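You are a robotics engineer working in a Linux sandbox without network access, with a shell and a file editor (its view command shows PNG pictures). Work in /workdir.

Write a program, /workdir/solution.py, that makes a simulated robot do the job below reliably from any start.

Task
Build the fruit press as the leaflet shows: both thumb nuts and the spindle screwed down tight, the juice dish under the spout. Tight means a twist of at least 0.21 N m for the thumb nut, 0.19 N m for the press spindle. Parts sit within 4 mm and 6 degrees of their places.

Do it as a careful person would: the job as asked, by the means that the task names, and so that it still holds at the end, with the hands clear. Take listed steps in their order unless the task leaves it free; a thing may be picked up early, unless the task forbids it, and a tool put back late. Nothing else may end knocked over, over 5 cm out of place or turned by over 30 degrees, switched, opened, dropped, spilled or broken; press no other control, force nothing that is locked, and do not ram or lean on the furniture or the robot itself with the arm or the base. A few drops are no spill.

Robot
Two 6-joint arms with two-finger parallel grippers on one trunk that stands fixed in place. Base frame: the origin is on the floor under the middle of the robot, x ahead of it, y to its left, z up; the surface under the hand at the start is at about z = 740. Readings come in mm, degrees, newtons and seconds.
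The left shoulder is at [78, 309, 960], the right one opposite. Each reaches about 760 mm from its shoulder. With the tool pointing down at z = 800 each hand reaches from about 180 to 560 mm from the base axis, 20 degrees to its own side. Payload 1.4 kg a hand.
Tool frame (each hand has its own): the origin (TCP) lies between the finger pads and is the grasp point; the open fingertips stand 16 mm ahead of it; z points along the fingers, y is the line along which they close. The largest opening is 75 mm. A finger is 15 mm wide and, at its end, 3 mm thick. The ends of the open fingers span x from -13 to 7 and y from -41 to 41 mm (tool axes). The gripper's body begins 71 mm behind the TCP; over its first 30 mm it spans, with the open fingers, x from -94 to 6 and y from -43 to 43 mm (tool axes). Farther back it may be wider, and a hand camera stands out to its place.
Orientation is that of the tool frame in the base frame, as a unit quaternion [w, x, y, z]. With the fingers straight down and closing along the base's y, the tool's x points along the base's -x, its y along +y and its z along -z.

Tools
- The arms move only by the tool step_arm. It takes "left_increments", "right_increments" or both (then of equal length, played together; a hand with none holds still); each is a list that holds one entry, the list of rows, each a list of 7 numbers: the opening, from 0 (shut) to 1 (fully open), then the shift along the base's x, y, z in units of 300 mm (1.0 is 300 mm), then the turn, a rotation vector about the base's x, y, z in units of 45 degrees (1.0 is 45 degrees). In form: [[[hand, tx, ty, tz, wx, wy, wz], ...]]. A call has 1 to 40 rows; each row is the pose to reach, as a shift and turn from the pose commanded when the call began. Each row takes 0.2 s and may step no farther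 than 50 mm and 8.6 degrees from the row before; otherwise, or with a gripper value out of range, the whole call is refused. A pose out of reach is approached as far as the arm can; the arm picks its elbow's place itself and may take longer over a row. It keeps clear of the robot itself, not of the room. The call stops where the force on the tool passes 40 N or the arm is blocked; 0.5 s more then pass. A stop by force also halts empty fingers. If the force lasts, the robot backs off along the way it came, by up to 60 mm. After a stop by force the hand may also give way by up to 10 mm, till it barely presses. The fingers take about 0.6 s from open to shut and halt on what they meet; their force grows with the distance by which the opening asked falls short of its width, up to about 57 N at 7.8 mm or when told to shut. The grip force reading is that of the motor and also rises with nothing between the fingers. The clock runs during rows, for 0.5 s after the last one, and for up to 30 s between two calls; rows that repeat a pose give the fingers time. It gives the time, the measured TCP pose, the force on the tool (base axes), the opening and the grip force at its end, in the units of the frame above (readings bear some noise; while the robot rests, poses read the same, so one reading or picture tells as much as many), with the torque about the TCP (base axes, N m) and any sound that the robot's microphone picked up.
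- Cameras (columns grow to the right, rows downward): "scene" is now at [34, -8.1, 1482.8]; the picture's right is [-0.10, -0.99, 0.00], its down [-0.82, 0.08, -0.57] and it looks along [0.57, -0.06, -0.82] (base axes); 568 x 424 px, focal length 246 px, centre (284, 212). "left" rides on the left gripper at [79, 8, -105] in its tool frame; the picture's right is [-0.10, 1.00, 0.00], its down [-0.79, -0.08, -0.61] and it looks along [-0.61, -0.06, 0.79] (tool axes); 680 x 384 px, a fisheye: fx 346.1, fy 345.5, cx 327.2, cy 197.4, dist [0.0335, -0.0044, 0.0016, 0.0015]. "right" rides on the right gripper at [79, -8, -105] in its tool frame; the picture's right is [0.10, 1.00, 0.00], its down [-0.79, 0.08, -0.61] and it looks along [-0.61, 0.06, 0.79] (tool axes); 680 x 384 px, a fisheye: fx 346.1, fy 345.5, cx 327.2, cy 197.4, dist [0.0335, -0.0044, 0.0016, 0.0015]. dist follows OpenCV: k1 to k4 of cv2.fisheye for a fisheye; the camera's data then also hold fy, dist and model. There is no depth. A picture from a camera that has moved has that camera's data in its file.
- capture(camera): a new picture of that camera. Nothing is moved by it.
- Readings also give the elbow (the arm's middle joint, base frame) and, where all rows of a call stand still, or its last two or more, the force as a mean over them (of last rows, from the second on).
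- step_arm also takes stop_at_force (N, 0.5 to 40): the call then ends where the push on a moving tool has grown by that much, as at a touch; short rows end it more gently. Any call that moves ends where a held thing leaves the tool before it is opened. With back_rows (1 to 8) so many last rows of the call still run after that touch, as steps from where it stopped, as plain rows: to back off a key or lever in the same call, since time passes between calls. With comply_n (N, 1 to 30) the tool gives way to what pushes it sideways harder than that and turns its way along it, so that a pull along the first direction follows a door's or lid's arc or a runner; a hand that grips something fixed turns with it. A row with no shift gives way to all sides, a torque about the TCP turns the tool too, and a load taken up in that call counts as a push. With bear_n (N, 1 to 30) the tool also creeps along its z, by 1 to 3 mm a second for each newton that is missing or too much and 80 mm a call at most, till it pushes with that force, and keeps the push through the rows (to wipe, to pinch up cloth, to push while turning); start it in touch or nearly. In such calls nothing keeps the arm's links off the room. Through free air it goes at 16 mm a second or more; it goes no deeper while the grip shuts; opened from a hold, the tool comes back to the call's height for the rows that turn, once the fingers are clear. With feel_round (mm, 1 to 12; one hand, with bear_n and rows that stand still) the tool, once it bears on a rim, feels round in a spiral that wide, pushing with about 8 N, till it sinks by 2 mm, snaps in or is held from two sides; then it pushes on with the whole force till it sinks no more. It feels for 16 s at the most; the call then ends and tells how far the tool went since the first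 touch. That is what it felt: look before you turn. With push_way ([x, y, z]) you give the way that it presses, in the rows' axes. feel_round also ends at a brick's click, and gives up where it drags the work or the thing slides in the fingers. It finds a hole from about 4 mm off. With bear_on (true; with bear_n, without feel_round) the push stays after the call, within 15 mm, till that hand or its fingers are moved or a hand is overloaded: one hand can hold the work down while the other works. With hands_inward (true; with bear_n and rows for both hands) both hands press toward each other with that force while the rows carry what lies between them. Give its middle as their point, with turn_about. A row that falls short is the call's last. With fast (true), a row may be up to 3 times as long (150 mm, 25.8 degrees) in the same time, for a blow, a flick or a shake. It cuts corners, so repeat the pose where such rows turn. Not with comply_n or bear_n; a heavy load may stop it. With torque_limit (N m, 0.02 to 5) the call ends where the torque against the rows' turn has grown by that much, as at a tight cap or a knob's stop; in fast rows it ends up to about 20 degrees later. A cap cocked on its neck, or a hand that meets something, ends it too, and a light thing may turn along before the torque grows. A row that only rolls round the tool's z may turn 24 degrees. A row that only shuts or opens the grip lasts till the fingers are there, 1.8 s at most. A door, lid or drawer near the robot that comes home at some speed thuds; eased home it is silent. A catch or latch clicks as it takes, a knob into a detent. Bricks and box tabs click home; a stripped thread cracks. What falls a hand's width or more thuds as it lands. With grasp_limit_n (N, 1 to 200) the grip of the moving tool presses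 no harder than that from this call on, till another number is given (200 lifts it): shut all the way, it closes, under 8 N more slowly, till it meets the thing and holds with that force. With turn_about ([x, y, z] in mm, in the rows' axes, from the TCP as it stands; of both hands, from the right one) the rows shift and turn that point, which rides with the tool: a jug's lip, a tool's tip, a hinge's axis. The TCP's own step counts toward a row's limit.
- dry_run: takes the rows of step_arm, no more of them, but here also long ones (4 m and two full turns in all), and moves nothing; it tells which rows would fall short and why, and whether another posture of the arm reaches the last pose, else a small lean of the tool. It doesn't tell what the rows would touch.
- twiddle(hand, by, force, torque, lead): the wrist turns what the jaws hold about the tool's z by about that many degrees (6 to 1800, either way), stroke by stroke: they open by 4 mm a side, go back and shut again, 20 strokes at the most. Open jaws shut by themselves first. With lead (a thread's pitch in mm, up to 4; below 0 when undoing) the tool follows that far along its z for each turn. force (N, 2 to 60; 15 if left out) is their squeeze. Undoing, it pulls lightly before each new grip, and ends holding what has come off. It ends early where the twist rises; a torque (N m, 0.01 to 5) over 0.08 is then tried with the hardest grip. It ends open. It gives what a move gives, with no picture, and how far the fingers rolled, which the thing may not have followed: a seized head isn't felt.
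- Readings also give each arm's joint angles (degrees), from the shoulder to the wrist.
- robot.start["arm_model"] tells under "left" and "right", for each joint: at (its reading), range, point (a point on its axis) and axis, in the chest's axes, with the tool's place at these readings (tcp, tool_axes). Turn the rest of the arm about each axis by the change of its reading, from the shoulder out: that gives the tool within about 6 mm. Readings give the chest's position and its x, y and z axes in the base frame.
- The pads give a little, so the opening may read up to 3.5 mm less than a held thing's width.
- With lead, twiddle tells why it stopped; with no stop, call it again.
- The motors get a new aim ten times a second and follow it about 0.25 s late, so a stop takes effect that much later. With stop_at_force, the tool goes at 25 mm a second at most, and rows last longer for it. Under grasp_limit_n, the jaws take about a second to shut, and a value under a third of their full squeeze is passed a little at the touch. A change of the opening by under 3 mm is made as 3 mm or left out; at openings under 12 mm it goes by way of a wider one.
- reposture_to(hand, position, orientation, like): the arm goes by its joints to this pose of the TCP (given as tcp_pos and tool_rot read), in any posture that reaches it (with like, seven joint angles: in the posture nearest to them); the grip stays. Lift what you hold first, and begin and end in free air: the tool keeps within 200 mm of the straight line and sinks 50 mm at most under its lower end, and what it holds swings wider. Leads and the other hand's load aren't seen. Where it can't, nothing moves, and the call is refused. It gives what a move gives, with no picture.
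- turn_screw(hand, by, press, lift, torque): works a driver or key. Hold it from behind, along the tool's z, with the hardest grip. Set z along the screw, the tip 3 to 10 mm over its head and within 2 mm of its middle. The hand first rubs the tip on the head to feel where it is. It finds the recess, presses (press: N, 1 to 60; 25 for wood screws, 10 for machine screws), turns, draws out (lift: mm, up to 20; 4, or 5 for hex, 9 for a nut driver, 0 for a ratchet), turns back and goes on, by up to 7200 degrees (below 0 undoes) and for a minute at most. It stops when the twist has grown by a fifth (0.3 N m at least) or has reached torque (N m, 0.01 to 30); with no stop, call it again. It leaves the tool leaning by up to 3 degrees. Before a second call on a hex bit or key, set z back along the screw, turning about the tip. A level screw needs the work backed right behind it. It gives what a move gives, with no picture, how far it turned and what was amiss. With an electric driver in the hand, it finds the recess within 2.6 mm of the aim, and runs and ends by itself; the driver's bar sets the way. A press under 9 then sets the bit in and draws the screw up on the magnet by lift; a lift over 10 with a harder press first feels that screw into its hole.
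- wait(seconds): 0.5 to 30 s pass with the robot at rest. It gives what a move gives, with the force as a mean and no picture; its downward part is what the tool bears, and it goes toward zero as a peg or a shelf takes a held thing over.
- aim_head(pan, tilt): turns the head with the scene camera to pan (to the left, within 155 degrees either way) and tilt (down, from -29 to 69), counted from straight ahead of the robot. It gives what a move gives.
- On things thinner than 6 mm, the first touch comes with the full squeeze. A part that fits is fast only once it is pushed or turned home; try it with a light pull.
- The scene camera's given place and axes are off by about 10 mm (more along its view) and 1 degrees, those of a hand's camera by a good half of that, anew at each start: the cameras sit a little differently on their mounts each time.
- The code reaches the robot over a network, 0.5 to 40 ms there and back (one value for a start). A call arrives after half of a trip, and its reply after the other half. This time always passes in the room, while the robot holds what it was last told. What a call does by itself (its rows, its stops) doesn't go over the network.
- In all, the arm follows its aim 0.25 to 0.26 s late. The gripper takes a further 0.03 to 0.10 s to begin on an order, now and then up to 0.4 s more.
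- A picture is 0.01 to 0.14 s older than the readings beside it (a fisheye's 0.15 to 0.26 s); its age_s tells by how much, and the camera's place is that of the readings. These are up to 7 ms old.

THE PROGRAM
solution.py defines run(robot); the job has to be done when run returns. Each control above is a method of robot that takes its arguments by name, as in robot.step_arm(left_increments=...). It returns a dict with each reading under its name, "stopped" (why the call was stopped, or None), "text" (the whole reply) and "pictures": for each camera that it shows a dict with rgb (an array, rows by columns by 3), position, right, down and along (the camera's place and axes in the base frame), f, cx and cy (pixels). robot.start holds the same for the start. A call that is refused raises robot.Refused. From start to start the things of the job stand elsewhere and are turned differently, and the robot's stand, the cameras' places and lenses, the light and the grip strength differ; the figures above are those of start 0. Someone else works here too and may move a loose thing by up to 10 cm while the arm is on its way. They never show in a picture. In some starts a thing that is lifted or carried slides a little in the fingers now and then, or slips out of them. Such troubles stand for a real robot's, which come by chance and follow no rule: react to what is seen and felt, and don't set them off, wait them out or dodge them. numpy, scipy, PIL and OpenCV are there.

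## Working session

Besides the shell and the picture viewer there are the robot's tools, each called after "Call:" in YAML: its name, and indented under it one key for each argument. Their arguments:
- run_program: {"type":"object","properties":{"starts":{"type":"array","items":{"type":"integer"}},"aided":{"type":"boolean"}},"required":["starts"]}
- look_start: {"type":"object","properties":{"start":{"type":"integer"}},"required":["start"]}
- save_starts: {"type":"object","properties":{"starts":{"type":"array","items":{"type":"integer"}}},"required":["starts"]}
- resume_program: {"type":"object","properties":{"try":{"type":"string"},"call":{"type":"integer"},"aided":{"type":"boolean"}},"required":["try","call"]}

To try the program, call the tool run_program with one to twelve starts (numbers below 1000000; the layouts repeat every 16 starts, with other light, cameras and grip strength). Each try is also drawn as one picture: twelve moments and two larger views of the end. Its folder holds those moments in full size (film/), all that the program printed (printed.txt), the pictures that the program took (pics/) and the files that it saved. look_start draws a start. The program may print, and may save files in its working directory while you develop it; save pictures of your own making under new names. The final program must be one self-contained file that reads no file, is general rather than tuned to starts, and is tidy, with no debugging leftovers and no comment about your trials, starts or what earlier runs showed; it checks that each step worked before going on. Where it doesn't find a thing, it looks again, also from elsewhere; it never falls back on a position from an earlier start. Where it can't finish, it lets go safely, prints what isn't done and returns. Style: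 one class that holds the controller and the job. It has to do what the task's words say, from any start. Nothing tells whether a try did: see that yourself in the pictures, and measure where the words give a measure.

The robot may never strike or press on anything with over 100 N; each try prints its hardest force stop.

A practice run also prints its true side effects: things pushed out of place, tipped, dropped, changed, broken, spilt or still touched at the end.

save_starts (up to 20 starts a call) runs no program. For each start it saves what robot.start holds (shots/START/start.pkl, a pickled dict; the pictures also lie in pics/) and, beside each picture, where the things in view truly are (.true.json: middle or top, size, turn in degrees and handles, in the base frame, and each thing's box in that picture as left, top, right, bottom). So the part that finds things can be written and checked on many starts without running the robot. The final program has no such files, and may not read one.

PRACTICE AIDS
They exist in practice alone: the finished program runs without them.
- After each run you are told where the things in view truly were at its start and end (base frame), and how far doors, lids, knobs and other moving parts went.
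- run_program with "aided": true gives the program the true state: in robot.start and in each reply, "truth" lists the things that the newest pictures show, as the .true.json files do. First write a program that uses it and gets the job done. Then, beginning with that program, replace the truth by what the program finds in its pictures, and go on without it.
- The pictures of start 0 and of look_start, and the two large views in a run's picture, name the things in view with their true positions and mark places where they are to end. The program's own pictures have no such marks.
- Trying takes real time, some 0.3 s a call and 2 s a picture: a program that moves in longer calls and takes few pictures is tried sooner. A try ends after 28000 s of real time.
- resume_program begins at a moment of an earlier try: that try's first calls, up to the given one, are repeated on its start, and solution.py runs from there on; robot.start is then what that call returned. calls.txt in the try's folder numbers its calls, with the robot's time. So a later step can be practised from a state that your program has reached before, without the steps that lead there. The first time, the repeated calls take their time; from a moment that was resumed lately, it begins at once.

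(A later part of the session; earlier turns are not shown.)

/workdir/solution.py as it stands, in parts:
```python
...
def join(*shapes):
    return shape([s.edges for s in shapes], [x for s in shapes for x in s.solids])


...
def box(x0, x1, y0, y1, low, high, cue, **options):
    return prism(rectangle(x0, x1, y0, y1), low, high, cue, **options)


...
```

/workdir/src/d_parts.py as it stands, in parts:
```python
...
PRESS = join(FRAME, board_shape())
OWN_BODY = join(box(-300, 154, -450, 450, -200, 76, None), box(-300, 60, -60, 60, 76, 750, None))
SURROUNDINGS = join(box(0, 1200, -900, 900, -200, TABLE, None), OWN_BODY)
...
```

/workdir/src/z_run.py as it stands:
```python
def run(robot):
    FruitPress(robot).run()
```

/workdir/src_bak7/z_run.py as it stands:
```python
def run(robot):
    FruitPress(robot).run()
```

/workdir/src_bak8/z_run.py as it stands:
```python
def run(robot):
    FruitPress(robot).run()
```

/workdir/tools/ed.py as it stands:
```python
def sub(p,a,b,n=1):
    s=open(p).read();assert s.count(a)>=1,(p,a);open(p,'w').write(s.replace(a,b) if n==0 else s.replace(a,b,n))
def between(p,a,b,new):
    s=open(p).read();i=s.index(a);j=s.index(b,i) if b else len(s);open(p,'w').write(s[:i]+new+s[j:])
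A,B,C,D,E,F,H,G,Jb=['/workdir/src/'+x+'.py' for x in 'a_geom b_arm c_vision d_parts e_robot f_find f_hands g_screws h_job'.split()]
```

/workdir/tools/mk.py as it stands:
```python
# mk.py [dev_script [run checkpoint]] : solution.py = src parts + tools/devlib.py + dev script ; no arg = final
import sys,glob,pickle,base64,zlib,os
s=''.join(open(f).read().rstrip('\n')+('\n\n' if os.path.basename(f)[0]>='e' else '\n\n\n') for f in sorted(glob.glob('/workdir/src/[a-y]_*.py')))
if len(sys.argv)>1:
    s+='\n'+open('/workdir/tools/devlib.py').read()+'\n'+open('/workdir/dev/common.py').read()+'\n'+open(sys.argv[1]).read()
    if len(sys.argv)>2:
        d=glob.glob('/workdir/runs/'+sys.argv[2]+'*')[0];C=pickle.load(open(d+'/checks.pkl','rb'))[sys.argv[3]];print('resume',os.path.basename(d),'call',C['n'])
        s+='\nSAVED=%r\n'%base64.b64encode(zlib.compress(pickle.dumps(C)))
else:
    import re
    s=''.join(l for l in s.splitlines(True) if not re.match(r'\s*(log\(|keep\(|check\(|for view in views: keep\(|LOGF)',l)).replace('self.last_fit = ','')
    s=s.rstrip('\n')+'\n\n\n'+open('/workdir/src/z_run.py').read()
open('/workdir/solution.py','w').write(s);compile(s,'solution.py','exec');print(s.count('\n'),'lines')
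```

```bash
cd /workdir && python - <<'E'
exec(open('tools/ed.py').read())
sub(D, "OWN_BODY = join(box(-300, 154, -450, 450, -200, 76, None), box(-300, 60, -60, 60, 76, 750, None))",
 "OWN_BODY = join(box(-300, 154, -450, 450, -200, 76, None), box(-300, 60, -60, 60, 76, 600, None),\n                box(-300, 110, -110, 110, 600, 780, None))")
E
grep -n -A2 "^OWN_BODY" src/d_parts.py; python tools/mk.py && python tools/unused.py; awk 'length>120' solution.py | wc -l; wc solution.py; cat src/e_robot.py
```

```text
137:OWN_BODY = join(box(-300, 154, -450, 450, -200, 76, None), box(-300, 60, -60, 60, 76, 600, None),
138-                box(-300, 110, -110, 110, 600, 780, None))
139-SURROUNDINGS = join(box(0, 1200, -900, 900, -200, TABLE, None), OWN_BODY)
2101 lines
unused method __init__
undefined set()
0
  2101  13662 110802 solution.py
# ---------------------------------------------------------------------------
# The controller and the job. A step that does not go as planned raises RuntimeError.
# ---------------------------------------------------------------------------
def scatter(*sizes):
    return np.diag(np.square(sizes).astype(float))


def doubt_of(sort, t, *sizes):
    """The covariance of a part's pose t; it is always unsure how the spindle's lobes are turned and how it dips."""
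    turns = np.hstack([np.zeros((2, 3)), [14 * t[:3, 2], 6 * np.cross(UP, t[:3, 2])]]) * (sort is SPINDLE)
    return scatter(*sizes) + turns.T @ turns


def beyond_doubt(sort, found):
    return found.share > sort.least + 0.08 and found.count > 80


def new_thing(sort, where):
    """A thing lies at pose, or, once it is in a berth, at seat in the press's frame."""
    return SimpleNamespace(kind=sort, shape=sort.shape, pose=where, seat=None, berth=None, sure=True)


SHORT = "out of reach"
OFFSETS, MOUNT, DRIFT, GRIP = slice(0, 6), slice(6, 12), slice(12, 18), slice(42, 48)
DRIFT_SIZES = np.array([0.5, 0.5, 0.5, 0.15, 0.15, 0.15])


class FruitPress:
    """The controller of both arms, and the job.

    A Kalman filter holds where the press stands and, for each arm, the offsets of its joint
    readings, the error of its camera's mount and a small drift that fades as the arm moves.
    All poses in the methods are true ones as far as that filter knows them.
    """

    def __init__(self, robot):
        self.robot, self.troubles = robot, (RuntimeError, np.linalg.LinAlgError, robot.Refused)
        self.state = np.array([0, 0, BLOCK_HEIGHT, 0, 0, -0.8] + [0] * 42)
        doubts = [1.2, .8, .8, 2.5, 1.8, 2.5, 5, 4, 6, .6, .6, .6, *DRIFT_SIZES]
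        self.spread = scatter(15, 15, 3, 2, .25, .3, *doubts, *doubts, *[1] * 6)
        self.left, self.right = self.arms = [
            SimpleNamespace(name=name, side=side, part=np.arange(18) + first, play=np.zeros(6), joints=None,
                            load=None, grip=None, width=0.0, burden=0.0, rests=5, asked=robot.start[name + "_opening"])
            for name, side, first in (("left", 1, 6), ("right", -1, 24))]
        self.things, self.unseen, self.losses, self.surveys = [], [], [], 0
        self.note(robot.start)
        for arm in self.arms:
            arm.command = arm.joints.copy()
            arm.mount = inverse(forward(arm.side, arm.joints)) @ given_place(robot.start["pictures"][arm.name])

    # -- readings and calibration -------------------------------------------------------------
    def note(self, reply):
        self.reading = reply
        for arm in self.arms:
            w, x, y, z = reply[arm.name + "_tool_rot"]
            arm.opening = reply[arm.name + "_opening"]
            self.note_pose(arm, pose(reply[arm.name + "_tcp_pos"], Rotation.from_quat([x, y, z, w]).as_matrix()),
                           np.delete(np.array(reply[arm.name + "_joint angles"], float), 2))
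        return reply

    def note_pose(self, arm, read, listed):
        joints = joints_for(arm.side, read)
        if joints is None or np.abs(joints - listed).max() > 2:
            joints = listed
        if arm.joints is not None:
            arm.play = np.clip(arm.play - (joints - arm.joints), -JOINT_PLAY, JOINT_PLAY)
            keep, drift = np.exp(-np.abs(joints - arm.joints).max() / 25), arm.part[DRIFT]
            self.state[drift] *= keep
            self.spread[drift] *= keep
            self.spread[:, drift] *= keep
            self.spread[drift, drift] += (1 - keep ** 2) * DRIFT_SIZES ** 2
        arm.joints = joints

    def press(self, state=None):
        state = self.state if state is None else state
        return shift(*state[:3]) @ spin(2, state[3])

    def trunk(self, state=None):
        roll, pitch = (self.state if state is None else state)[4:6]
        return shift(z=960) @ spin(0, roll) @ spin(1, pitch) @ shift(z=-960)

    def posture(self, arm, state=None):
        errors = (self.state if state is None else state)[arm.part]
        return arm.joints + arm.play + sag(arm.joints) + errors[OFFSETS]

    def hand(self, arm, state=None):
        errors = (self.state if state is None else state)[arm.part]
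        return nudge(self.trunk(state) @ forward(arm.side, self.posture(arm, state)), errors[DRIFT])

    def camera(self, arm, state=None):
        errors = (self.state if state is None else state)[arm.part]
        return self.hand(arm, state) @ nudge(arm.mount, errors[MOUNT])

    def grip(self, arm, state=None):
        """The pose of the held thing in the tool's frame."""
        return nudge(arm.grip, (self.state if state is None else state)[GRIP])

    def held(self, arm, state=None):
        return self.hand(arm, state) @ self.grip(arm, state)

    def where(self, thing):
        for arm in self.arms:
            if arm.load is thing:
                return self.held(arm)
        return thing.pose if thing.seat is None else self.press() @ thing.seat

    def other(self, arm):
        return self.right if arm is self.left else self.left

    def solids(self, *skip):
        known = [t for t in self.things if not any(t is s for s in skip)]
        return [s for thing in known for s in placed(shape((), thing.shape.solids), self.where(thing)).solids]

    def balls(self, arm):
        return moved_balls(np.vstack(arm_balls(arm.side, self.posture(arm), arm.opening)), self.trunk())

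    def look(self, arm):
        """A picture from the hand's camera, taken at rest."""
        for _ in range(3):
            before = forward(arm.side, arm.joints)
            time.sleep(0.3)
            picture = self.robot.capture(camera=arm.name)["pictures"][arm.name]
            self.note_pose(arm, given_place(picture) @ inverse(arm.mount), arm.joints)
            if np.abs(offset(before, forward(arm.side, arm.joints))).max() < 0.35:
                break
        return self.view_of(arm, picture)

    def view_of(self, arm, picture):
        view = make_view(picture, self.camera(arm))
        balls = np.vstack([self.balls(a) for a in self.arms])
        view.arm = arm
        view.cover = balls[np.linalg.norm(balls[:, :3] - view.place[:3, 3], axis=1) > balls[:, 3] + 25]
        return view

    def learn(self, view, thing, where, noise, others=(), least=0.55, count=15):
        """Fit a thing whose pose where(state) the filter predicts, and correct the filter by it."""
        def seen(state):
            return view.place @ inverse(self.camera(view.arm, state)) @ where(state)

        start = seen(self.state)
        rates = np.column_stack([offset(start, seen(self.state + 0.01 * e)) * 100 for e in np.eye(48)])
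        spread = rates @ self.spread @ rates.T + noise
        result = self.last_fit = locate([view], thing, start, spread, others)
        if result.share < least or result.count < count:
            return False
        gain = self.spread @ rates.T @ np.linalg.inv(spread)
        miss, before = offset(start, result.pose), self.state.copy()
        for _ in range(2):
            self.state = before + gain @ miss
            miss = offset(seen(self.state), result.pose) + rates @ (self.state - before)
        self.spread += gain @ (result.spread - spread) @ gain.T
        view.place = self.camera(view.arm)
        return True

    def learn_fingers(self, view):
        view.cover, cover = view.cover[:0], view.cover
        found = self.learn(view, finger_shape(view.arm.opening), lambda state: self.hand(view.arm, state),
                           scatter(.5, .3, .6, .4, .4, .4), least=0.7)
        view.place, view.cover = self.camera(view.arm), cover
        return found

    def learn_press(self, view):
        beams = [thing for thing in self.things if thing.kind is BEAM and thing.seat is not None]
        model = join(PRESS, *(placed(beam.shape, beam.seat) for beam in beams))
        return self.learn(view, model, self.press, scatter(.2, .2, .2, .1, .1, .1), self.solids(*beams))

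    # -- moving ---------------------------------------------------------------------------------
    def posture_for(self, arm, t):
        return joints_for(arm.side, inverse(self.trunk()) @ nudge(t, -self.state[arm.part[DRIFT]]))

    def give(self, arm, q):
        """How far the weight that the hand bears pushes the joints off their command."""
        if not arm.burden:
            return 0
        return droop(arm.side, q, apply(self.grip(arm), (0, 0, 10)), -arm.burden * self.trunk()[2, :3])

    def send(self, arm, postures, opening=None, **options):
        """Play postures as rows, taking up the joints' play; tells why it stopped, if it did."""
        opening = arm.asked if opening is None else opening
        play, last, motors = arm.play, self.posture(arm), [arm.command]
        for q in postures:
            if q is None:
                raise RuntimeError("a pose is out of reach")
            play = np.where(np.abs(q - last) > 0.03, -np.sign(q - last) * JOINT_PLAY, play)
            last = np.where(np.abs(q - last) > 0.03, q, last)
            aim = q - play - sag(q) - self.state[arm.part[OFFSETS]] - self.give(arm, q)
            count = np.ceil(strides(arm.side, [motors[-1], aim], 48, 8.3)[0])
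            motors += list(np.linspace(motors[-1], aim, int(count) + 1)[1:])
        for first in range(1, len(motors), 40):
            origin, batch = forward(arm.side, arm.command), motors[first:first + 40]
            rows = [[float(np.clip(opening / WIDEST, 0, 1)),
                     *(offset(origin, forward(arm.side, q)) / (300, 300, 300, 45, 45, 45)).tolist()] for q in batch]
            reply = self.note(self.robot.step_arm(**{arm.name + "_increments": [rows]}, **options))
            arm.command, arm.asked = batch[-1], opening
            if "left the tool" in reply["text"]:
                arm.width, arm.burden = np.inf, 0.0
            if reply["stopped"] or SHORT in reply["text"]:
                self.anchor(arm, afresh=True)
                return reply["stopped"] or SHORT
        return None

    def anchor(self, arm, afresh=False):
        """Rows count from the motors' aim, which is not read out: average it from where the arm rests."""
        arm.rests = 1 if afresh else min(arm.rests + 1, 10)
        arm.command = arm.command + (arm.joints - self.give(arm, arm.joints) - arm.command) / arm.rests

    def line_to(self, arm, start, goal, pace):
        """Postures along a straight line, pace mm (and a third as many degrees) apart."""
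        step = offset(start, goal)
        count = np.ceil(max(np.linalg.norm(step[:3]) / pace, np.linalg.norm(step[3:]) / min(pace / 3, 7), 1))
        return [self.posture_for(arm, nudge(start, step * k / count)) for k in np.arange(count) + 1]

    def glide(self, arm, legs, opening=None, **options):
        """Go along straight legs, each given by its end and its pace."""
        starts = [self.hand(arm)] + [end for end, _ in legs]
        return self.send(arm, [q for start, leg in zip(starts, legs) for q in self.line_to(arm, start, *leg)],
                         opening, **options)

    def jaws(self, arm, opening, **options):
        row = [float(np.clip(opening / WIDEST, 0, 1)), 0, 0, 0, 0, 0, 0]
        if self.note(self.robot.step_arm(**{arm.name + "_increments": [[row] * 2]}, **options))["stopped"]:
            self.anchor(arm, afresh=True)
        arm.asked = opening

    def obstacles(self, *skip):
        return (placed(SURROUNDINGS, shift(z=self.state[2])).solids + placed(PRESS, self.press()).solids
                + self.solids(*skip, self.left.load, self.right.load) + self.unseen)

    def roomer(self, arm, solids, alone=False):
        """A function that tells how much room a posture leaves around the arm and its load.

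        With alone, the load is left out and the other arm is taken to be parked.
        """
        planes, others, trunk = stacked(solids), self.balls(self.other(arm)), self.trunk()
        if alone:
            others = np.vstack(arm_balls(-arm.side, joints_for(-arm.side, resting(-arm.side)), WIDEST))
        elif self.other(arm).load is not None:
            t = self.hand(self.other(arm))
            others = np.vstack([others, moved_balls(others, shift(*0.7 * (self.way_in(t)[0] - t)[:3, 3]))])
        load = np.zeros((0, 4))
        if arm.load is not None and not alone:
            points = np.vstack([arm.load.shape.edges[:, :3] * (1, 1, k) for k in (0, 1)])
            points = points[np.unique((points / 7).round(), axis=0, return_index=True)[1]]
            load = np.insert(apply(self.grip(arm), points), 3, 0, axis=1)

        def room(q, opening):
            if slack(q) < 0:
                return -np.inf
            hand, lower, upper = (moved_balls(b, trunk) for b in arm_balls(arm.side, q, opening))
            hand = np.vstack([hand, moved_balls(load, trunk @ forward(arm.side, q))])
            balls = np.vstack([hand, lower])
            return min((gaps(planes, balls) - 0.15 * balls[:, 3]).min(), apart(balls, others) - 30,
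                       apart(hand, upper) - 15)
        return room

    def spaced(self, arm, corners, pace):
        """Postures through the corners, eased at both ends; pace(q) is the length of a row there."""
        fine = [corners[0]]
        for a, b in zip(corners, corners[1:]):
            fine += list(np.linspace(a, b, int(np.abs(b - a).max() / 4) + 2)[1:])
        paces = np.array([pace(q) for q in fine], float)
        paces = np.minimum(paces[1:], paces[:-1])
        rows = np.maximum(strides(arm.side, fine, paces, np.minimum(paces / 4, 7)),
                          np.abs(np.diff(fine, axis=0)).max(axis=1) / 10)
        marks = np.concatenate([[0], np.cumsum(rows)])
        shares = np.ones(int(marks[-1]) + 4)
        shares[[0, -2, -1]] = 0.5, 0.4, 0.1
        at = np.cumsum(shares) / shares.sum() * marks[-1]
        return np.column_stack([np.interp(at, marks, column) for column in np.transpose(fine)])

    def way_out(self, arm, q, room):
        """Postures from q straight out of a narrow place: upward, or else also back towards the arm."""
        t, first = forward(arm.side, q), room(q)
        best = min(first, 18), [q]
        for direction in (UP, unit(UP - t[:3, 2]), unit(UP - 0.5 * flat(self.facing(arm, t[:3, 3])))):
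            way = [q]
            while best[0] < 14 and len(way) < 13:
                way = [*way, joints_for(arm.side, shift(*10 * len(way) * direction) @ t)]
                gap = room(way[-1]) if slack(way[-1]) > 1 else -np.inf
                if gap < min(first, 8) - 1:
                    break
                best = max(best, (gap - 0.2 * len(way), way), key=lambda pair: pair[0])
        return best[1]

    def route(self, arm, goal, room):
        """The corners of a way to a posture that keeps high and clear of everything, or None."""
        out, down = self.way_out(arm, self.posture(arm), room), self.way_out(arm, goal, room)[::-1]
        start, goal, rest = out[-1], down[0], joints_for(arm.side, resting(arm.side))
        ends = np.array([room(start), room(goal)])
        tools = np.array([forward(arm.side, q)[:3, 3] for q in (start, goal)])
        hang = 0 if arm.load is None else max(self.hand(arm)[2, 3] - self.held(arm)[2, 3] - 15, 0)

        def free(q, high, widening):
            here = forward(arm.side, q)[:3, 3]
            away = np.linalg.norm(tools - here, axis=1)
            return (here[2] > min(high, *(tools[:, 2] + 0.4 * away - 15))
                    and slack(q) > min(slack(start), slack(goal), 6) - 1
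                    and room(q) > min(14, *(ends + widening * away - 1.5)))

        random = np.random.default_rng(0)
        for attempt in range(500):
            lifts = random.normal(size=(2, 6)) * (0.3, 0.5, 0.5, 0.5, 0.4, 0.3) - (0, 1, 0, 0, 0, 0)
            shares = np.sort(random.random(2)) if attempt % 2 else np.array([0.05, 0.95])
            middles = start + shares[:, None] * (goal - start)
            if attempt > 40 and attempt % 4 > 1:
                middles += (rest - middles) * random.random((2, 1)) + lifts * 10 * random.random()
            else:
                middles += lifts * min(attempt / 4, 35)
            path = self.spaced(arm, [start, *middles, goal], lambda q: 12)
            demands = (self.state[2] + 50 + hang, 0.35) if attempt < 250 else (self.state[2] - 60, 0.15)
            if all(free(q, *demands) for q in path[random.permutation(len(path))]):
                return [*out, *middles, *down]
        return None

    def travel(self, arm, goals, opening=None):
        """Go round the obstacles to the first of some poses to which there is a way; tells whether it got to one."""
        widest = max(arm.opening, arm.asked if opening is None else opening)
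        room = functools.partial(self.roomer(arm, self.obstacles()), opening=widest)
        for t, goal in ((t, self.posture_for(arm, t)) for t in goals):
            corners = slack(goal) > 0 and self.route(arm, goal, room)
            if not corners:
                log("no way", arm.name)
                continue
            way = self.spaced(arm, corners, lambda q: np.clip(1.3 * room(q), 8, 40 if arm.load is None else 30))
            stopped = self.send(arm, [*way, goal], opening)
            if not stopped and not self.arrives(arm, t):
                log("MISSED", arm.name, offset(t, self.hand(arm)), arm.joints, self.reading[arm.name + "_contact_force"]); [keep(self, self.look(a), "missed") for a in self.arms]; self.robot.capture(camera="scene")
                self.send(arm, way[::-1])
                self.anchor(arm, afresh=True)
                raise RuntimeError("the %s arm did not get where it was sent" % arm.name)
            if stopped and stopped != SHORT:
                raise RuntimeError("the %s arm was stopped on its way" % arm.name)
            if self.arrives(arm, t):
                self.anchor(arm)
                return True
        return False

    def arrives(self, arm, t):
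        """Whether the hand is at a pose, or gets there within a second."""
        if np.linalg.norm((self.hand(arm) - t)[:3, 3]) > 10:
            log("late", arm.name, offset(t, self.hand(arm)))
            self.note(self.robot.wait(seconds=1))
        return np.linalg.norm((self.hand(arm) - t)[:3, 3]) < 20

    def go(self, arm, goal, opening=None, lifts=(0,)):
        """Travel to a pose, raised by the first of the lifts that can be reached."""
        if not self.travel(arm, [shift(z=lift) @ goal for lift in lifts], opening):
            raise RuntimeError("there is no free way for the %s arm" % arm.name)

    def park(self, arm):
        """Take an arm to its rest, if need be after the other one."""
        if np.abs(offset(self.hand(arm), resting(arm.side))).max() > 15 and not self.travel(arm, [resting(arm.side)]):
            if self.other(arm).load is None:
                self.go(self.other(arm), resting(-arm.side))
            self.go(arm, resting(arm.side))

    # -- looking --------------------------------------------------------------------------------
    def lookout(self, arm, point, distance, heading, slant):
        """The tool pose from which the camera sees point, slant degrees off straight down."""
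        t = tool((0, 0, 0), heading, slant - 24)
        way = np.sin(np.radians(slant)) * flat(heading) - np.cos(np.radians(slant)) * UP
        t[:3, 3] = point - distance * way - apply(t, arm.mount[:3, 3])
        return t

    def facing(self, arm, point):
        return bearing(np.asarray(point)[:2] - (60, 300 * arm.side))

    def go_look(self, arm, points, distance, swing=0.0, slant=40.0, skip=(), shun=None):
        """Take a picture of the points from as near to the wished side as room and sight allow.

        With shun, a heading, the camera rather looks across that heading than along it.
        """
        points = np.atleast_2d(points)
        middle = points.mean(axis=0)
        solids = placed(PRESS, self.press()).solids + self.solids(*skip, self.left.load, self.right.load)
        solids += placed(OWN_BODY, shift(z=self.state[2])).solids
        room = self.roomer(arm, self.obstacles())
        cover, ahead = self.balls(self.other(arm)), self.facing(arm, middle) + swing
        choices = [(abs(turn) + 1.5 * abs(tip) + 0.4 * more
                    + (0 if shun is None else 150 * (flat(ahead + turn) @ flat(shun)) ** 2), turn, tip, more)
                   for turn, tip, more in itertools.product(range(-105, 106, 15), range(-30, 41, 10), FARTHER)]
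        places = {}
        for cost, turn, tip, more in sorted(choices):
            if cost > min([best for best, _ in places.values()], default=np.inf) + 45:
                break
            t = self.lookout(arm, middle, distance + more, ahead + turn, slant + tip)
            q = self.posture_for(arm, t)
            if cost < places.get(turn, [np.inf])[0] and slack(q) > 7 and room(q, WIDEST) > 15:
                cost += 300 * hidden(solids, cover, apply(t, arm.mount[:3, 3]), points).mean()
                if cost < places.get(turn, [np.inf])[0]:
                    places[turn] = cost, t
        ranked = [t for _, t in sorted(places.values(), key=lambda place: place[0])]
        self.travel(arm, ranked[:4], WIDEST if arm.load is None else None)
        return self.look(arm)
```

```bash
cd /workdir && cp solution.py final_052.py && cp -r src src_bak9 && python tools/mk.py dev/full.py && cat dev/full.py
```

```text
2227 lines
@guarded
def run(robot):
    J=FruitPress(Counter(robot));J.run();log('END',J.reading['time'])
```

Call:
run_program:
  starts: [70,86,67,63,72,73,74,75,76,77,78,79]
  aided: false

```text
start 70: the program ran to its end; ended at 2173 s after 1108 calls; force stops 0; side effects: none; picture: runs/052_start70/film.png
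truly, at the start (base frame, mm): press base middle [499.0, -8.0, 836.0], turned -6.0 degrees; beech stave middle [576.0, 420.0, 787.0], turned -89.0 degrees; beech stave middle [577.0, 370.0, 787.0], turned -89.0 degrees; beech stave middle [578.0, 320.0, 787.0], turned -89.0 degrees; beech stave middle [579.0, 270.0, 787.0], turned -89.0 degrees; beech stave middle [581.0, 220.0, 787.0], turned -89.0 degrees; beech stave middle [511.0, 419.0, 787.0], turned -89.0 degrees; beech stave middle [512.0, 369.0, 787.0], turned -89.0 degrees; beech stave middle [513.0, 319.0, 787.0], turned -89.0 degrees; beech stave middle [514.0, 269.0, 787.0], turned -89.0 degrees; beech stave middle [516.0, 219.0, 787.0], turned -89.0 degrees; steel hoop middle [384.0, 250.0, 752.0], turned -34.0 degrees; pressing plate middle [533.0, -231.0, 789.0], turned 42.0 degrees; cross beam middle [343.0, -290.0, 753.0], turned -90.0 degrees; juice dish middle [347.0, 426.0, 761.0], turned 78.0 degrees; thumb nut middle [282.0, -307.0, 749.0], turned 111.0 degrees
truly, at the end (base frame, mm): press base middle [499.0, -8.0, 836.0], turned -6.0 degrees; beech stave middle [498.0, -23.0, 842.0], turned 174.0 degrees; beech stave middle [478.0, 70.0, 842.0], turned -150.0 degrees; beech stave middle [528.0, -16.0, 842.0], turned -150.0 degrees; beech stave middle [457.0, 47.0, 842.0], turned -114.0 degrees; beech stave middle [548.0, 7.0, 842.0], turned -114.0 degrees; beech stave middle [536.0, 65.0, 842.0], turned 138.0 degrees; beech stave middle [508.0, 77.0, 842.0], turned 175.0 degrees; beech stave middle [469.0, -10.0, 842.0], turned 138.0 degrees; beech stave middle [454.0, 16.0, 842.0], turned -77.0 degrees; beech stave middle [552.0, 38.0, 842.0], turned -78.0 degrees; steel hoop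 middle [503.0, 28.0, 880.0], turned 172.0 degrees; pressing plate middle [502.0, 28.0, 858.0], turned 58.0 degrees; cross beam middle [503.0, 27.0, 913.0], turned 174.0 degrees; juice dish middle [492.0, -79.0, 771.0], turned 154.0 degrees; thumb nut middle [398.0, 38.0, 930.0], turned 13.0 degrees
Trying again: the thumb nut is not where it was.
Trying again: the thumb nut does not go in.
The thumb nut is tight at 0.72 N m.
The thumb nut is tight at 0.70 N m.
The spindle is tight at 0.81 N m.
The fruit press is built.

start 86: the program ran to its end; ended at 1837 s after 928 calls; force stops 0; side effects: none; picture: runs/052_start86/film.png
truly, at the start (base frame, mm): press base middle [499.0, -7.0, 836.0], turned -6.0 degrees; beech stave middle [576.0, 420.0, 787.0], turned -89.0 degrees; beech stave middle [577.0, 370.0, 787.0], turned -89.0 degrees; beech stave middle [578.0, 320.0, 787.0], turned -89.0 degrees; beech stave middle [579.0, 270.0, 787.0], turned -89.0 degrees; beech stave middle [580.0, 220.0, 787.0], turned -89.0 degrees; beech stave middle [511.0, 419.0, 787.0], turned -89.0 degrees; beech stave middle [512.0, 369.0, 787.0], turned -89.0 degrees; beech stave middle [513.0, 319.0, 787.0], turned -89.0 degrees; beech stave middle [514.0, 269.0, 787.0], turned -89.0 degrees; beech stave middle [515.0, 219.0, 787.0], turned -89.0 degrees; steel hoop middle [384.0, 250.0, 752.0], turned -34.0 degrees; pressing plate middle [533.0, -231.0, 789.0], turned 43.0 degrees; cross beam middle [343.0, -290.0, 753.0], turned -90.0 degrees; juice dish middle [347.0, 426.0, 761.0], turned 78.0 degrees; thumb nut middle [282.0, -307.0, 749.0], turned 111.0 degrees
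truly, at the end (base frame, mm): press base middle [500.0, -7.0, 836.0], turned -6.0 degrees; beech stave middle [498.0, -22.0, 842.0], turned 175.0 degrees; beech stave middle [508.0, 77.0, 842.0], turned 175.0 degrees; beech stave middle [478.0, 70.0, 842.0], turned -149.0 degrees; beech stave middle [457.0, 48.0, 842.0], turned -113.0 degrees; beech stave middle [548.0, 8.0, 842.0], turned -114.0 degrees; beech stave middle [528.0, -16.0, 842.0], turned -150.0 degrees; beech stave middle [536.0, 65.0, 842.0], turned 139.0 degrees; beech stave middle [470.0, -10.0, 842.0], turned 139.0 degrees; beech stave middle [454.0, 16.0, 842.0], turned -78.0 degrees; beech stave middle [552.0, 38.0, 842.0], turned -77.0 degrees; steel hoop middle [502.0, 27.0, 880.0], turned 164.0 degrees; pressing plate middle [501.0, 29.0, 858.0], turned 61.0 degrees; cross beam middle [502.0, 28.0, 913.0], turned -5.0 degrees; juice dish middle [493.0, -78.0, 771.0], turned 175.0 degrees; thumb nut middle [398.0, 38.0, 930.0], turned 19.0 degrees
The thumb nut is tight at 0.60 N m.
The thumb nut is tight at 0.61 N m.
The spindle is tight at 0.60 N m.
The fruit press is built.

start 67: the program ran to its end; ended at 1717 s after 822 calls; force stops 0; side effects: none; picture: runs/052_start67/film.png
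truly, at the start (base frame, mm): press base middle [420.0, -39.0, 836.0], turned -97.0 degrees; beech stave middle [518.0, 360.0, 787.0], turned -90.0 degrees; beech stave middle [518.0, 310.0, 787.0], turned -90.0 degrees; beech stave middle [518.0, 260.0, 787.0], turned -90.0 degrees; beech stave middle [518.0, 210.0, 787.0], turned -90.0 degrees; beech stave middle [518.0, 160.0, 787.0], turned -90.0 degrees; beech stave middle [453.0, 360.0, 787.0], turned -90.0 degrees; beech stave middle [453.0, 310.0, 787.0], turned -90.0 degrees; beech stave middle [453.0, 260.0, 787.0], turned -90.0 degrees; beech stave middle [453.0, 210.0, 787.0], turned -90.0 degrees; beech stave middle [453.0, 160.0, 787.0], turned -90.0 degrees; steel hoop middle [350.0, 202.0, 752.0], turned -157.0 degrees; pressing plate middle [507.0, -274.0, 789.0], turned -89.0 degrees; cross beam middle [312.0, -346.0, 753.0], turned -89.0 degrees; juice dish middle [287.0, 345.0, 761.0], turned -169.0 degrees; thumb nut middle [406.0, -234.0, 754.0], turned 23.0 degrees
truly, at the end (base frame, mm): press base middle [420.0, -39.0, 836.0], turned -97.0 degrees; beech stave middle [405.0, -37.0, 842.0], turned 83.0 degrees; beech stave middle [491.0, -77.0, 842.0], turned -133.0 degrees; beech stave middle [417.0, -9.0, 842.0], turned 47.0 degrees; beech stave middle [411.0, -68.0, 842.0], turned -61.0 degrees; beech stave middle [433.0, -89.0, 842.0], turned -24.0 degrees; beech stave middle [498.0, -19.0, 842.0], turned 119.0 degrees; beech stave middle [444.0, 6.0, 842.0], turned 11.0 degrees; beech stave middle [475.0, 2.0, 842.0], turned -25.0 degrees; beech stave middle [464.0, -92.0, 842.0], turned -169.0 degrees; steel hoop middle [454.0, -43.0, 880.0], turned 111.0 degrees; pressing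 plate middle [454.0, -43.0, 858.0], turned -95.0 degrees; cross beam middle [455.0, -43.0, 913.0], turned -97.0 degrees; juice dish middle [348.0, -31.0, 771.0], turned -6.0 degrees; thumb nut middle [466.0, 61.0, 930.0], turned -65.0 degrees; thumb nut middle [442.0, -148.0, 930.0], turned 162.0 degrees
The thumb nut is tight at 0.60 N m.
The thumb nut is tight at 0.67 N m.
The spindle is tight at 0.72 N m.
The fruit press is built.

start 63: the program ran to its end; ended at 1908 s after 947 calls; force stops 0; side effects: none; picture: runs/052_start63/film.png
truly, at the start (base frame, mm): press base middle [434.0, -39.0, 836.0], turned -91.0 degrees; beech stave middle [518.0, 360.0, 787.0], turned -90.0 degrees; beech stave middle [518.0, 310.0, 787.0], turned -90.0 degrees; beech stave middle [518.0, 260.0, 787.0], turned -90.0 degrees; beech stave middle [518.0, 210.0, 787.0], turned -90.0 degrees; beech stave middle [518.0, 160.0, 787.0], turned -90.0 degrees; beech stave middle [453.0, 360.0, 787.0], turned -90.0 degrees; beech stave middle [453.0, 310.0, 787.0], turned -90.0 degrees; beech stave middle [453.0, 260.0, 787.0], turned -90.0 degrees; beech stave middle [453.0, 210.0, 787.0], turned -90.0 degrees; beech stave middle [453.0, 160.0, 787.0], turned -90.0 degrees; steel hoop middle [344.0, 187.0, 752.0], turned 157.0 degrees; pressing plate middle [494.0, -268.0, 789.0], turned -92.0 degrees; cross beam middle [296.0, -330.0, 753.0], turned -92.0 degrees; juice dish middle [307.0, 370.0, 761.0], turned -131.0 degrees; thumb nut middle [379.0, -273.0, 754.0], turned -92.0 degrees
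truly, at the end (base frame, mm): press base middle [434.0, -39.0, 836.0], turned -91.0 degrees; beech stave middle [419.0, -39.0, 842.0], turned 89.0 degrees; beech stave middle [509.0, -69.0, 842.0], turned -127.0 degrees; beech stave middle [484.0, -87.0, 842.0], turned -163.0 degrees; beech stave middle [428.0, -68.0, 842.0], turned -53.0 degrees; beech stave middle [455.0, 9.0, 842.0], turned 17.0 degrees; beech stave middle [519.0, -40.0, 842.0], turned 90.0 degrees; beech stave middle [510.0, -10.0, 842.0], turned 126.0 degrees; beech stave middle [429.0, -9.0, 842.0], turned -127.0 degrees; beech stave middle [453.0, -87.0, 842.0], turned -19.0 degrees; beech stave middle [486.0, 8.0, 842.0], turned -19.0 degrees; steel hoop middle [469.0, -39.0, 880.0], turned 119.0 degrees; pressing plate middle [470.0, -37.0, 858.0], turned -90.0 degrees; cross beam middle [469.0, -38.0, 913.0], turned -91.0 degrees; juice dish middle [363.0, -38.0, 771.0], turned 12.0 degrees; thumb nut middle [468.0, -144.0, 930.0], turned -113.0 degrees
The thumb nut is tight at 0.66 N m.
The thumb nut is tight at 0.59 N m.
The spindle is tight at 0.54 N m.
The fruit press is built.

start 72: the program ran to its end; ended at 2061 s after 1031 calls; force stops 0; side effects: none; picture: runs/052_start72/film.png
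truly, at the start (base frame, mm): press base middle [477.0, 3.0, 836.0], turned -92.0 degrees; beech stave middle [569.0, 406.0, 787.0], turned -88.0 degrees; beech stave middle [571.0, 356.0, 787.0], turned -88.0 degrees; beech stave middle [573.0, 306.0, 787.0], turned -88.0 degrees; beech stave middle [575.0, 256.0, 787.0], turned -88.0 degrees; beech stave middle [577.0, 206.0, 787.0], turned -88.0 degrees; beech stave middle [504.0, 404.0, 787.0], turned -88.0 degrees; beech stave middle [506.0, 354.0, 787.0], turned -88.0 degrees; beech stave middle [508.0, 304.0, 787.0], turned -88.0 degrees; beech stave middle [510.0, 254.0, 787.0], turned -88.0 degrees; beech stave middle [512.0, 204.0, 787.0], turned -88.0 degrees; steel hoop middle [391.0, 249.0, 752.0], turned -88.0 degrees; pressing plate middle [544.0, -227.0, 789.0], turned -90.0 degrees; cross beam middle [367.0, -315.0, 753.0], turned -87.0 degrees; juice dish middle [356.0, 480.0, 756.0], turned 29.0 degrees; thumb nut middle [444.0, -194.0, 754.0], turned -62.0 degrees
truly, at the end (base frame, mm): press base middle [477.0, 3.0, 836.0], turned -92.0 degrees; beech stave middle [462.0, 3.0, 842.0], turned -92.0 degrees; beech stave middle [472.0, 33.0, 842.0], turned -128.0 degrees; beech stave middle [551.0, -30.0, 842.0], turned -128.0 degrees; beech stave middle [562.0, 0.0, 842.0], turned -93.0 degrees; beech stave middle [526.0, -47.0, 842.0], turned -164.0 degrees; beech stave middle [495.0, -46.0, 842.0], turned 160.0 degrees; beech stave middle [553.0, 30.0, 842.0], turned 124.0 degrees; beech stave middle [470.0, -26.0, 842.0], turned -55.0 degrees; beech stave middle [498.0, 50.0, 842.0], turned 16.0 degrees; beech stave middle [529.0, 49.0, 842.0], turned -20.0 degrees; steel hoop middle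 [511.0, 2.0, 880.0], turned -159.0 degrees; pressing plate middle [511.0, 3.0, 858.0], turned -88.0 degrees; cross beam middle [512.0, 1.0, 913.0], turned -92.0 degrees; juice dish middle [405.0, 5.0, 771.0], turned 140.0 degrees; thumb nut middle [508.0, -103.0, 930.0], turned -124.0 degrees
The thumb nut is tight at 0.72 N m.
The thumb nut is tight at 0.66 N m.
The spindle is tight at 0.79 N m.
Trying again: the juice dish does not sit in its place.
The fruit press is built.

start 73: the program ran to its end; ended at 1885 s after 916 calls; force stops 0; side effects: none; picture: runs/052_start73/film.png
truly, at the start (base frame, mm): press base middle [451.0, -33.0, 836.0], turned -87.0 degrees; beech stave middle [568.0, 360.0, 787.0], turned -90.0 degrees; beech stave middle [568.0, 310.0, 787.0], turned -90.0 degrees; beech stave middle [568.0, 260.0, 787.0], turned -90.0 degrees; beech stave middle [568.0, 210.0, 787.0], turned -90.0 degrees; beech stave middle [568.0, 160.0, 787.0], turned -90.0 degrees; beech stave middle [503.0, 360.0, 787.0], turned -90.0 degrees; beech stave middle [503.0, 310.0, 787.0], turned -90.0 degrees; beech stave middle [503.0, 260.0, 787.0], turned -90.0 degrees; beech stave middle [503.0, 210.0, 787.0], turned -90.0 degrees; beech stave middle [503.0, 160.0, 787.0], turned -90.0 degrees; steel hoop middle [383.0, 210.0, 752.0], turned -90.0 degrees; pressing plate middle [553.0, -289.0, 789.0], turned -95.0 degrees; cross beam middle [353.0, -343.0, 753.0], turned -95.0 degrees; juice dish middle [406.0, 438.0, 756.0], turned -145.0 degrees; thumb nut middle [454.0, -262.0, 754.0], turned 145.0 degrees
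truly, at the end (base frame, mm): press base middle [451.0, -33.0, 836.0], turned -87.0 degrees; beech stave middle [535.0, -29.0, 842.0], turned -87.0 degrees; beech stave middle [436.0, -34.0, 842.0], turned -87.0 degrees; beech stave middle [527.0, -59.0, 842.0], turned -123.0 degrees; beech stave middle [444.0, -4.0, 842.0], turned -123.0 degrees; beech stave middle [503.0, -78.0, 842.0], turned -159.0 degrees; beech stave middle [468.0, 15.0, 842.0], turned -159.0 degrees; beech stave middle [447.0, -63.0, 842.0], turned 129.0 degrees; beech stave middle [525.0, 0.0, 842.0], turned -51.0 degrees; beech stave middle [499.0, 17.0, 842.0], turned -15.0 degrees; beech stave middle [473.0, -80.0, 842.0], turned -15.0 degrees; steel hoop middle [487.0, -31.0, 880.0], turned -138.0 degrees; pressing plate middle [487.0, -30.0, 858.0], turned -86.0 degrees; cross beam middle [486.0, -31.0, 913.0], turned -87.0 degrees; juice dish middle [378.0, -36.0, 771.0], turned -37.0 degrees; thumb nut middle [491.0, -136.0, 930.0], turned 127.0 degrees
The thumb nut is tight at 0.73 N m.
The thumb nut is tight at 0.75 N m.
The spindle is tight at 0.65 N m.
The fruit press is built.

start 74: the program ran to its end; ended at 1982 s after 973 calls; force stops 0; side effects: none; picture: runs/052_start74/film.png
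truly, at the start (base frame, mm): press base middle [449.0, 8.0, 836.0], turned -96.0 degrees; beech stave middle [576.0, 407.0, 787.0], turned -93.0 degrees; beech stave middle [573.0, 357.0, 787.0], turned -93.0 degrees; beech stave middle [571.0, 307.0, 787.0], turned -93.0 degrees; beech stave middle [568.0, 257.0, 787.0], turned -93.0 degrees; beech stave middle [566.0, 207.0, 787.0], turned -93.0 degrees; beech stave middle [511.0, 410.0, 787.0], turned -93.0 degrees; beech stave middle [508.0, 360.0, 787.0], turned -93.0 degrees; beech stave middle [506.0, 310.0, 787.0], turned -93.0 degrees; beech stave middle [503.0, 260.0, 787.0], turned -93.0 degrees; beech stave middle [501.0, 210.0, 787.0], turned -93.0 degrees; steel hoop middle [383.0, 266.0, 752.0], turned -93.0 degrees; pressing plate middle [538.0, -220.0, 789.0], turned -90.0 degrees; cross beam middle [343.0, -290.0, 753.0], turned -90.0 degrees; juice dish middle [426.0, 397.0, 761.0], turned -162.0 degrees; thumb nut middle [280.0, -266.0, 749.0], turned 83.0 degrees
truly, at the end (base frame, mm): press base middle [449.0, 8.0, 836.0], turned -96.0 degrees; beech stave middle [441.0, -21.0, 842.0], turned 120.0 degrees; beech stave middle [521.0, -28.0, 842.0], turned -132.0 degrees; beech stave middle [434.0, 10.0, 842.0], turned -95.0 degrees; beech stave middle [494.0, -45.0, 842.0], turned -167.0 degrees; beech stave middle [473.0, 54.0, 842.0], turned -167.0 degrees; beech stave middle [504.0, 51.0, 842.0], turned 157.0 degrees; beech stave middle [527.0, 30.0, 842.0], turned 120.0 degrees; beech stave middle [446.0, 38.0, 842.0], turned 49.0 degrees; beech stave middle [464.0, -41.0, 842.0], turned -24.0 degrees; steel hoop middle [482.0, 5.0, 880.0], turned 118.0 degrees; pressing plate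 middle [483.0, 5.0, 858.0], turned -69.0 degrees; cross beam middle [484.0, 5.0, 913.0], turned -96.0 degrees; juice dish middle [377.0, 15.0, 771.0], turned -48.0 degrees; thumb nut middle [473.0, -100.0, 930.0], turned -31.0 degrees; thumb nut middle [494.0, 109.0, 930.0], turned -105.0 degrees
Trying again: the hoop does not stay in the middle.
The thumb nut is tight at 0.60 N m.
The thumb nut is tight at 0.71 N m.
The spindle is tight at 0.58 N m.
The fruit press is built.

start 75: the program ran to its end; ended at 1741 s after 887 calls; force stops 0; side effects: none; picture: runs/052_start75/film.png
truly, at the start (base frame, mm): press base middle [482.0, -35.0, 836.0], turned -90.0 degrees; beech stave middle [568.0, 367.0, 787.0], turned -86.0 degrees; beech stave middle [571.0, 317.0, 787.0], turned -86.0 degrees; beech stave middle [575.0, 267.0, 787.0], turned -86.0 degrees; beech stave middle [579.0, 217.0, 787.0], turned -86.0 degrees; beech stave middle [583.0, 167.0, 787.0], turned -86.0 degrees; beech stave middle [503.0, 362.0, 787.0], turned -86.0 degrees; beech stave middle [507.0, 312.0, 787.0], turned -86.0 degrees; beech stave middle [510.0, 262.0, 787.0], turned -86.0 degrees; beech stave middle [514.0, 212.0, 787.0], turned -86.0 degrees; beech stave middle [518.0, 162.0, 787.0], turned -86.0 degrees; steel hoop middle [424.0, 191.0, 752.0], turned 99.0 degrees; pressing plate middle [539.0, -257.0, 789.0], turned -90.0 degrees; cross beam middle [344.0, -326.0, 753.0], turned -90.0 degrees; juice dish middle [443.0, 345.0, 761.0], turned -54.0 degrees; thumb nut middle [414.0, -237.0, 754.0], turned -38.0 degrees
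truly, at the end (base frame, mm): press base middle [482.0, -35.0, 836.0], turned -90.0 degrees; beech stave middle [467.0, -36.0, 842.0], turned -90.0 degrees; beech stave middle [558.0, -65.0, 842.0], turned -126.0 degrees; beech stave middle [533.0, -83.0, 842.0], turned -162.0 degrees; beech stave middle [476.0, -6.0, 842.0], turned -126.0 degrees; beech stave middle [567.0, -36.0, 842.0], turned -90.0 degrees; beech stave middle [558.0, -6.0, 842.0], turned 126.0 degrees; beech stave middle [477.0, -65.0, 842.0], turned -53.0 degrees; beech stave middle [502.0, 13.0, 842.0], turned 18.0 degrees; beech stave middle [533.0, 12.0, 842.0], turned -18.0 degrees; beech stave middle [501.0, -83.0, 842.0], turned -18.0 degrees; steel hoop middle [516.0, -36.0, 880.0], turned 40.0 degrees; pressing plate middle [515.0, -34.0, 858.0], turned -87.0 degrees; cross beam middle [517.0, -35.0, 913.0], turned -90.0 degrees; juice dish middle [411.0, -35.0, 771.0], turned 30.0 degrees; thumb nut middle [517.0, -141.0, 930.0], turned -61.0 degrees
The thumb nut is tight at 0.79 N m.
The thumb nut is tight at 0.64 N m.
The spindle is tight at 0.63 N m.
The fruit press is built.

start 76: the program ran to its end; ended at 1828 s after 869 calls; force stops 0; side effects: none; picture: runs/052_start76/film.png
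truly, at the start (base frame, mm): press base middle [471.0, 5.0, 836.0], turned -86.0 degrees; beech stave middle [581.0, 411.0, 787.0], turned -91.0 degrees; beech stave middle [580.0, 361.0, 787.0], turned -91.0 degrees; beech stave middle [579.0, 311.0, 787.0], turned -91.0 degrees; beech stave middle [577.0, 261.0, 787.0], turned -91.0 degrees; beech stave middle [576.0, 211.0, 787.0], turned -91.0 degrees; beech stave middle [516.0, 412.0, 787.0], turned -91.0 degrees; beech stave middle [515.0, 362.0, 787.0], turned -91.0 degrees; beech stave middle [514.0, 312.0, 787.0], turned -91.0 degrees; beech stave middle [512.0, 262.0, 787.0], turned -91.0 degrees; beech stave middle [511.0, 212.0, 787.0], turned -91.0 degrees; steel hoop middle [410.0, 255.0, 752.0], turned -71.0 degrees; pressing plate middle [542.0, -222.0, 789.0], turned -91.0 degrees; cross beam middle [345.0, -288.0, 753.0], turned -91.0 degrees; juice dish middle [441.0, 383.0, 761.0], turned -86.0 degrees; thumb nut middle [461.0, -173.0, 754.0], turned 155.0 degrees
truly, at the end (base frame, mm): press base middle [471.0, 5.0, 836.0], turned -86.0 degrees; beech stave middle [456.0, 4.0, 842.0], turned -87.0 degrees; beech stave middle [548.0, -19.0, 842.0], turned -122.0 degrees; beech stave middle [524.0, -40.0, 842.0], turned -158.0 degrees; beech stave middle [556.0, 10.0, 842.0], turned -86.0 degrees; beech stave middle [463.0, 34.0, 842.0], turned -122.0 degrees; beech stave middle [487.0, 53.0, 842.0], turned -158.0 degrees; beech stave middle [494.0, -42.0, 842.0], turned 166.0 degrees; beech stave middle [468.0, -25.0, 842.0], turned 130.0 degrees; beech stave middle [544.0, 39.0, 842.0], turned -50.0 degrees; beech stave middle [518.0, 55.0, 842.0], turned -15.0 degrees; steel hoop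 middle [506.0, 6.0, 880.0], turned -172.0 degrees; pressing plate middle [504.0, 8.0, 858.0], turned -83.0 degrees; cross beam middle [505.0, 6.0, 913.0], turned -86.0 degrees; juice dish middle [398.0, 0.0, 771.0], turned 26.0 degrees; thumb nut middle [513.0, -98.0, 930.0], turned 56.0 degrees
The thumb nut is tight at 0.50 N m.
The thumb nut is tight at 0.48 N m.
The spindle is tight at 0.80 N m.
The fruit press is built.

start 77: the program ran to its end; ended at 1914 s after 920 calls; force stops 0; side effects: none; picture: runs/052_start77/film.png
truly, at the start (base frame, mm): press base middle [446.0, -27.0, 836.0], turned -88.0 degrees; beech stave middle [518.0, 360.0, 787.0], turned -90.0 degrees; beech stave middle [518.0, 310.0, 787.0], turned -90.0 degrees; beech stave middle [518.0, 260.0, 787.0], turned -90.0 degrees; beech stave middle [518.0, 210.0, 787.0], turned -90.0 degrees; beech stave middle [518.0, 160.0, 787.0], turned -90.0 degrees; beech stave middle [453.0, 360.0, 787.0], turned -90.0 degrees; beech stave middle [453.0, 310.0, 787.0], turned -90.0 degrees; beech stave middle [453.0, 260.0, 787.0], turned -90.0 degrees; beech stave middle [453.0, 210.0, 787.0], turned -90.0 degrees; beech stave middle [453.0, 160.0, 787.0], turned -90.0 degrees; steel hoop middle [333.0, 210.0, 752.0], turned -90.0 degrees; pressing plate middle [488.0, -270.0, 789.0], turned -90.0 degrees; cross beam middle [293.0, -340.0, 753.0], turned -90.0 degrees; juice dish middle [380.0, 329.0, 761.0], turned -167.0 degrees; thumb nut middle [384.0, -222.0, 754.0], turned -142.0 degrees
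truly, at the end (base frame, mm): press base middle [446.0, -27.0, 836.0], turned -88.0 degrees; beech stave middle [431.0, -28.0, 842.0], turned 93.0 degrees; beech stave middle [522.0, -53.0, 842.0], turned -124.0 degrees; beech stave middle [498.0, -72.0, 842.0], turned -160.0 degrees; beech stave middle [441.0, -56.0, 842.0], turned -52.0 degrees; beech stave middle [520.0, 6.0, 842.0], turned -52.0 degrees; beech stave middle [530.0, -23.0, 842.0], turned 92.0 degrees; beech stave middle [439.0, 2.0, 842.0], turned 56.0 degrees; beech stave middle [464.0, 20.0, 843.0], turned 20.0 degrees; beech stave middle [467.0, -74.0, 842.0], turned -15.0 degrees; beech stave middle [494.0, 22.0, 842.0], turned -16.0 degrees; steel hoop middle [479.0, -24.0, 881.0], turned -136.0 degrees; pressing plate middle [480.0, -24.0, 858.0], turned -85.0 degrees; cross beam middle [481.0, -25.0, 913.0], turned -88.0 degrees; juice dish middle [373.0, -31.0, 771.0], turned -31.0 degrees; thumb nut middle [476.0, 79.0, 930.0], turned 140.0 degrees
The thumb nut is tight at 0.61 N m.
The thumb nut is tight at 0.66 N m.
The spindle is tight at 0.69 N m.
The fruit press is built.

start 78: the program ran to its end; ended at 1793 s after 904 calls; force stops 0; side effects: none; picture: runs/052_start78/film.png
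truly, at the start (base frame, mm): press base middle [486.0, 11.0, 836.0], turned -85.0 degrees; beech stave middle [568.0, 410.0, 787.0], turned -90.0 degrees; beech stave middle [568.0, 360.0, 787.0], turned -90.0 degrees; beech stave middle [568.0, 310.0, 787.0], turned -90.0 degrees; beech stave middle [568.0, 260.0, 787.0], turned -90.0 degrees; beech stave middle [568.0, 210.0, 787.0], turned -90.0 degrees; beech stave middle [503.0, 410.0, 787.0], turned -90.0 degrees; beech stave middle [503.0, 360.0, 787.0], turned -90.0 degrees; beech stave middle [503.0, 310.0, 787.0], turned -90.0 degrees; beech stave middle [503.0, 260.0, 787.0], turned -90.0 degrees; beech stave middle [503.0, 210.0, 787.0], turned -90.0 degrees; steel hoop middle [383.0, 260.0, 752.0], turned -90.0 degrees; pressing plate middle [538.0, -238.0, 789.0], turned -91.0 degrees; cross beam middle [342.0, -303.0, 753.0], turned -91.0 degrees; juice dish middle [445.0, 487.0, 756.0], turned -118.0 degrees; thumb nut middle [282.0, -222.0, 749.0], turned -171.0 degrees
truly, at the end (base frame, mm): press base middle [486.0, 11.0, 836.0], turned -85.0 degrees; beech stave middle [471.0, 10.0, 842.0], turned -84.0 degrees; beech stave middle [571.0, 19.0, 842.0], turned -85.0 degrees; beech stave middle [541.0, -32.0, 842.0], turned -157.0 degrees; beech stave middle [564.0, -11.0, 842.0], turned -121.0 degrees; beech stave middle [478.0, 40.0, 842.0], turned -121.0 degrees; beech stave middle [501.0, 61.0, 842.0], turned -157.0 degrees; beech stave middle [532.0, 64.0, 842.0], turned 167.0 degrees; beech stave middle [484.0, -19.0, 842.0], turned 132.0 degrees; beech stave middle [558.0, 48.0, 842.0], turned -49.0 degrees; beech stave middle [511.0, -34.0, 842.0], turned -12.0 degrees; steel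 hoop middle [522.0, 16.0, 880.0], turned 166.0 degrees; pressing plate middle [520.0, 16.0, 858.0], turned -84.0 degrees; cross beam middle [521.0, 14.0, 913.0], turned -85.0 degrees; juice dish middle [414.0, 5.0, 771.0], turned -30.0 degrees; thumb nut middle [531.0, -90.0, 930.0], turned 84.0 degrees
The thumb nut is tight at 0.66 N m.
The thumb nut is tight at 0.69 N m.
The spindle is tight at 0.65 N m.
The fruit press is built.

start 79: the program ran to its end; ended at 1800 s after 898 calls; force stops 0; side effects: none; picture: runs/052_start79/film.png
truly, at the start (base frame, mm): press base middle [434.0, -39.0, 836.0], turned -91.0 degrees; beech stave middle [518.0, 360.0, 787.0], turned -90.0 degrees; beech stave middle [518.0, 310.0, 787.0], turned -90.0 degrees; beech stave middle [518.0, 260.0, 787.0], turned -90.0 degrees; beech stave middle [518.0, 210.0, 787.0], turned -90.0 degrees; beech stave middle [518.0, 160.0, 787.0], turned -90.0 degrees; beech stave middle [453.0, 360.0, 787.0], turned -90.0 degrees; beech stave middle [453.0, 310.0, 787.0], turned -90.0 degrees; beech stave middle [453.0, 260.0, 787.0], turned -90.0 degrees; beech stave middle [453.0, 210.0, 787.0], turned -90.0 degrees; beech stave middle [453.0, 160.0, 787.0], turned -90.0 degrees; steel hoop middle [344.0, 187.0, 752.0], turned 157.0 degrees; pressing plate middle [494.0, -268.0, 789.0], turned -92.0 degrees; cross beam middle [297.0, -330.0, 753.0], turned -92.0 degrees; juice dish middle [307.0, 370.0, 761.0], turned -131.0 degrees; thumb nut middle [379.0, -273.0, 754.0], turned -92.0 degrees
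truly, at the end (base frame, mm): press base middle [434.0, -39.0, 836.0], turned -91.0 degrees; beech stave middle [419.0, -38.0, 842.0], turned 89.0 degrees; beech stave middle [509.0, -69.0, 842.0], turned -127.0 degrees; beech stave middle [484.0, -86.0, 842.0], turned -163.0 degrees; beech stave middle [429.0, -68.0, 842.0], turned -55.0 degrees; beech stave middle [453.0, -86.0, 842.0], turned -19.0 degrees; beech stave middle [519.0, -39.0, 842.0], turned 89.0 degrees; beech stave middle [510.0, -10.0, 842.0], turned 124.0 degrees; beech stave middle [429.0, -9.0, 842.0], turned -127.0 degrees; beech stave middle [454.0, 8.0, 842.0], turned 17.0 degrees; beech stave middle [485.0, 9.0, 842.0], turned -19.0 degrees; steel hoop middle [468.0, -39.0, 880.0], turned 82.0 degrees; pressing plate middle [470.0, -37.0, 858.0], turned -90.0 degrees; cross beam middle [469.0, -38.0, 913.0], turned -91.0 degrees; juice dish middle [361.0, -37.0, 771.0], turned 12.0 degrees; thumb nut middle [468.0, -144.0, 930.0], turned -117.0 degrees
The thumb nut is tight at 0.62 N m.
The thumb nut is tight at 0.81 N m.
The spindle is tight at 0.84 N m.
The fruit press is built.
```

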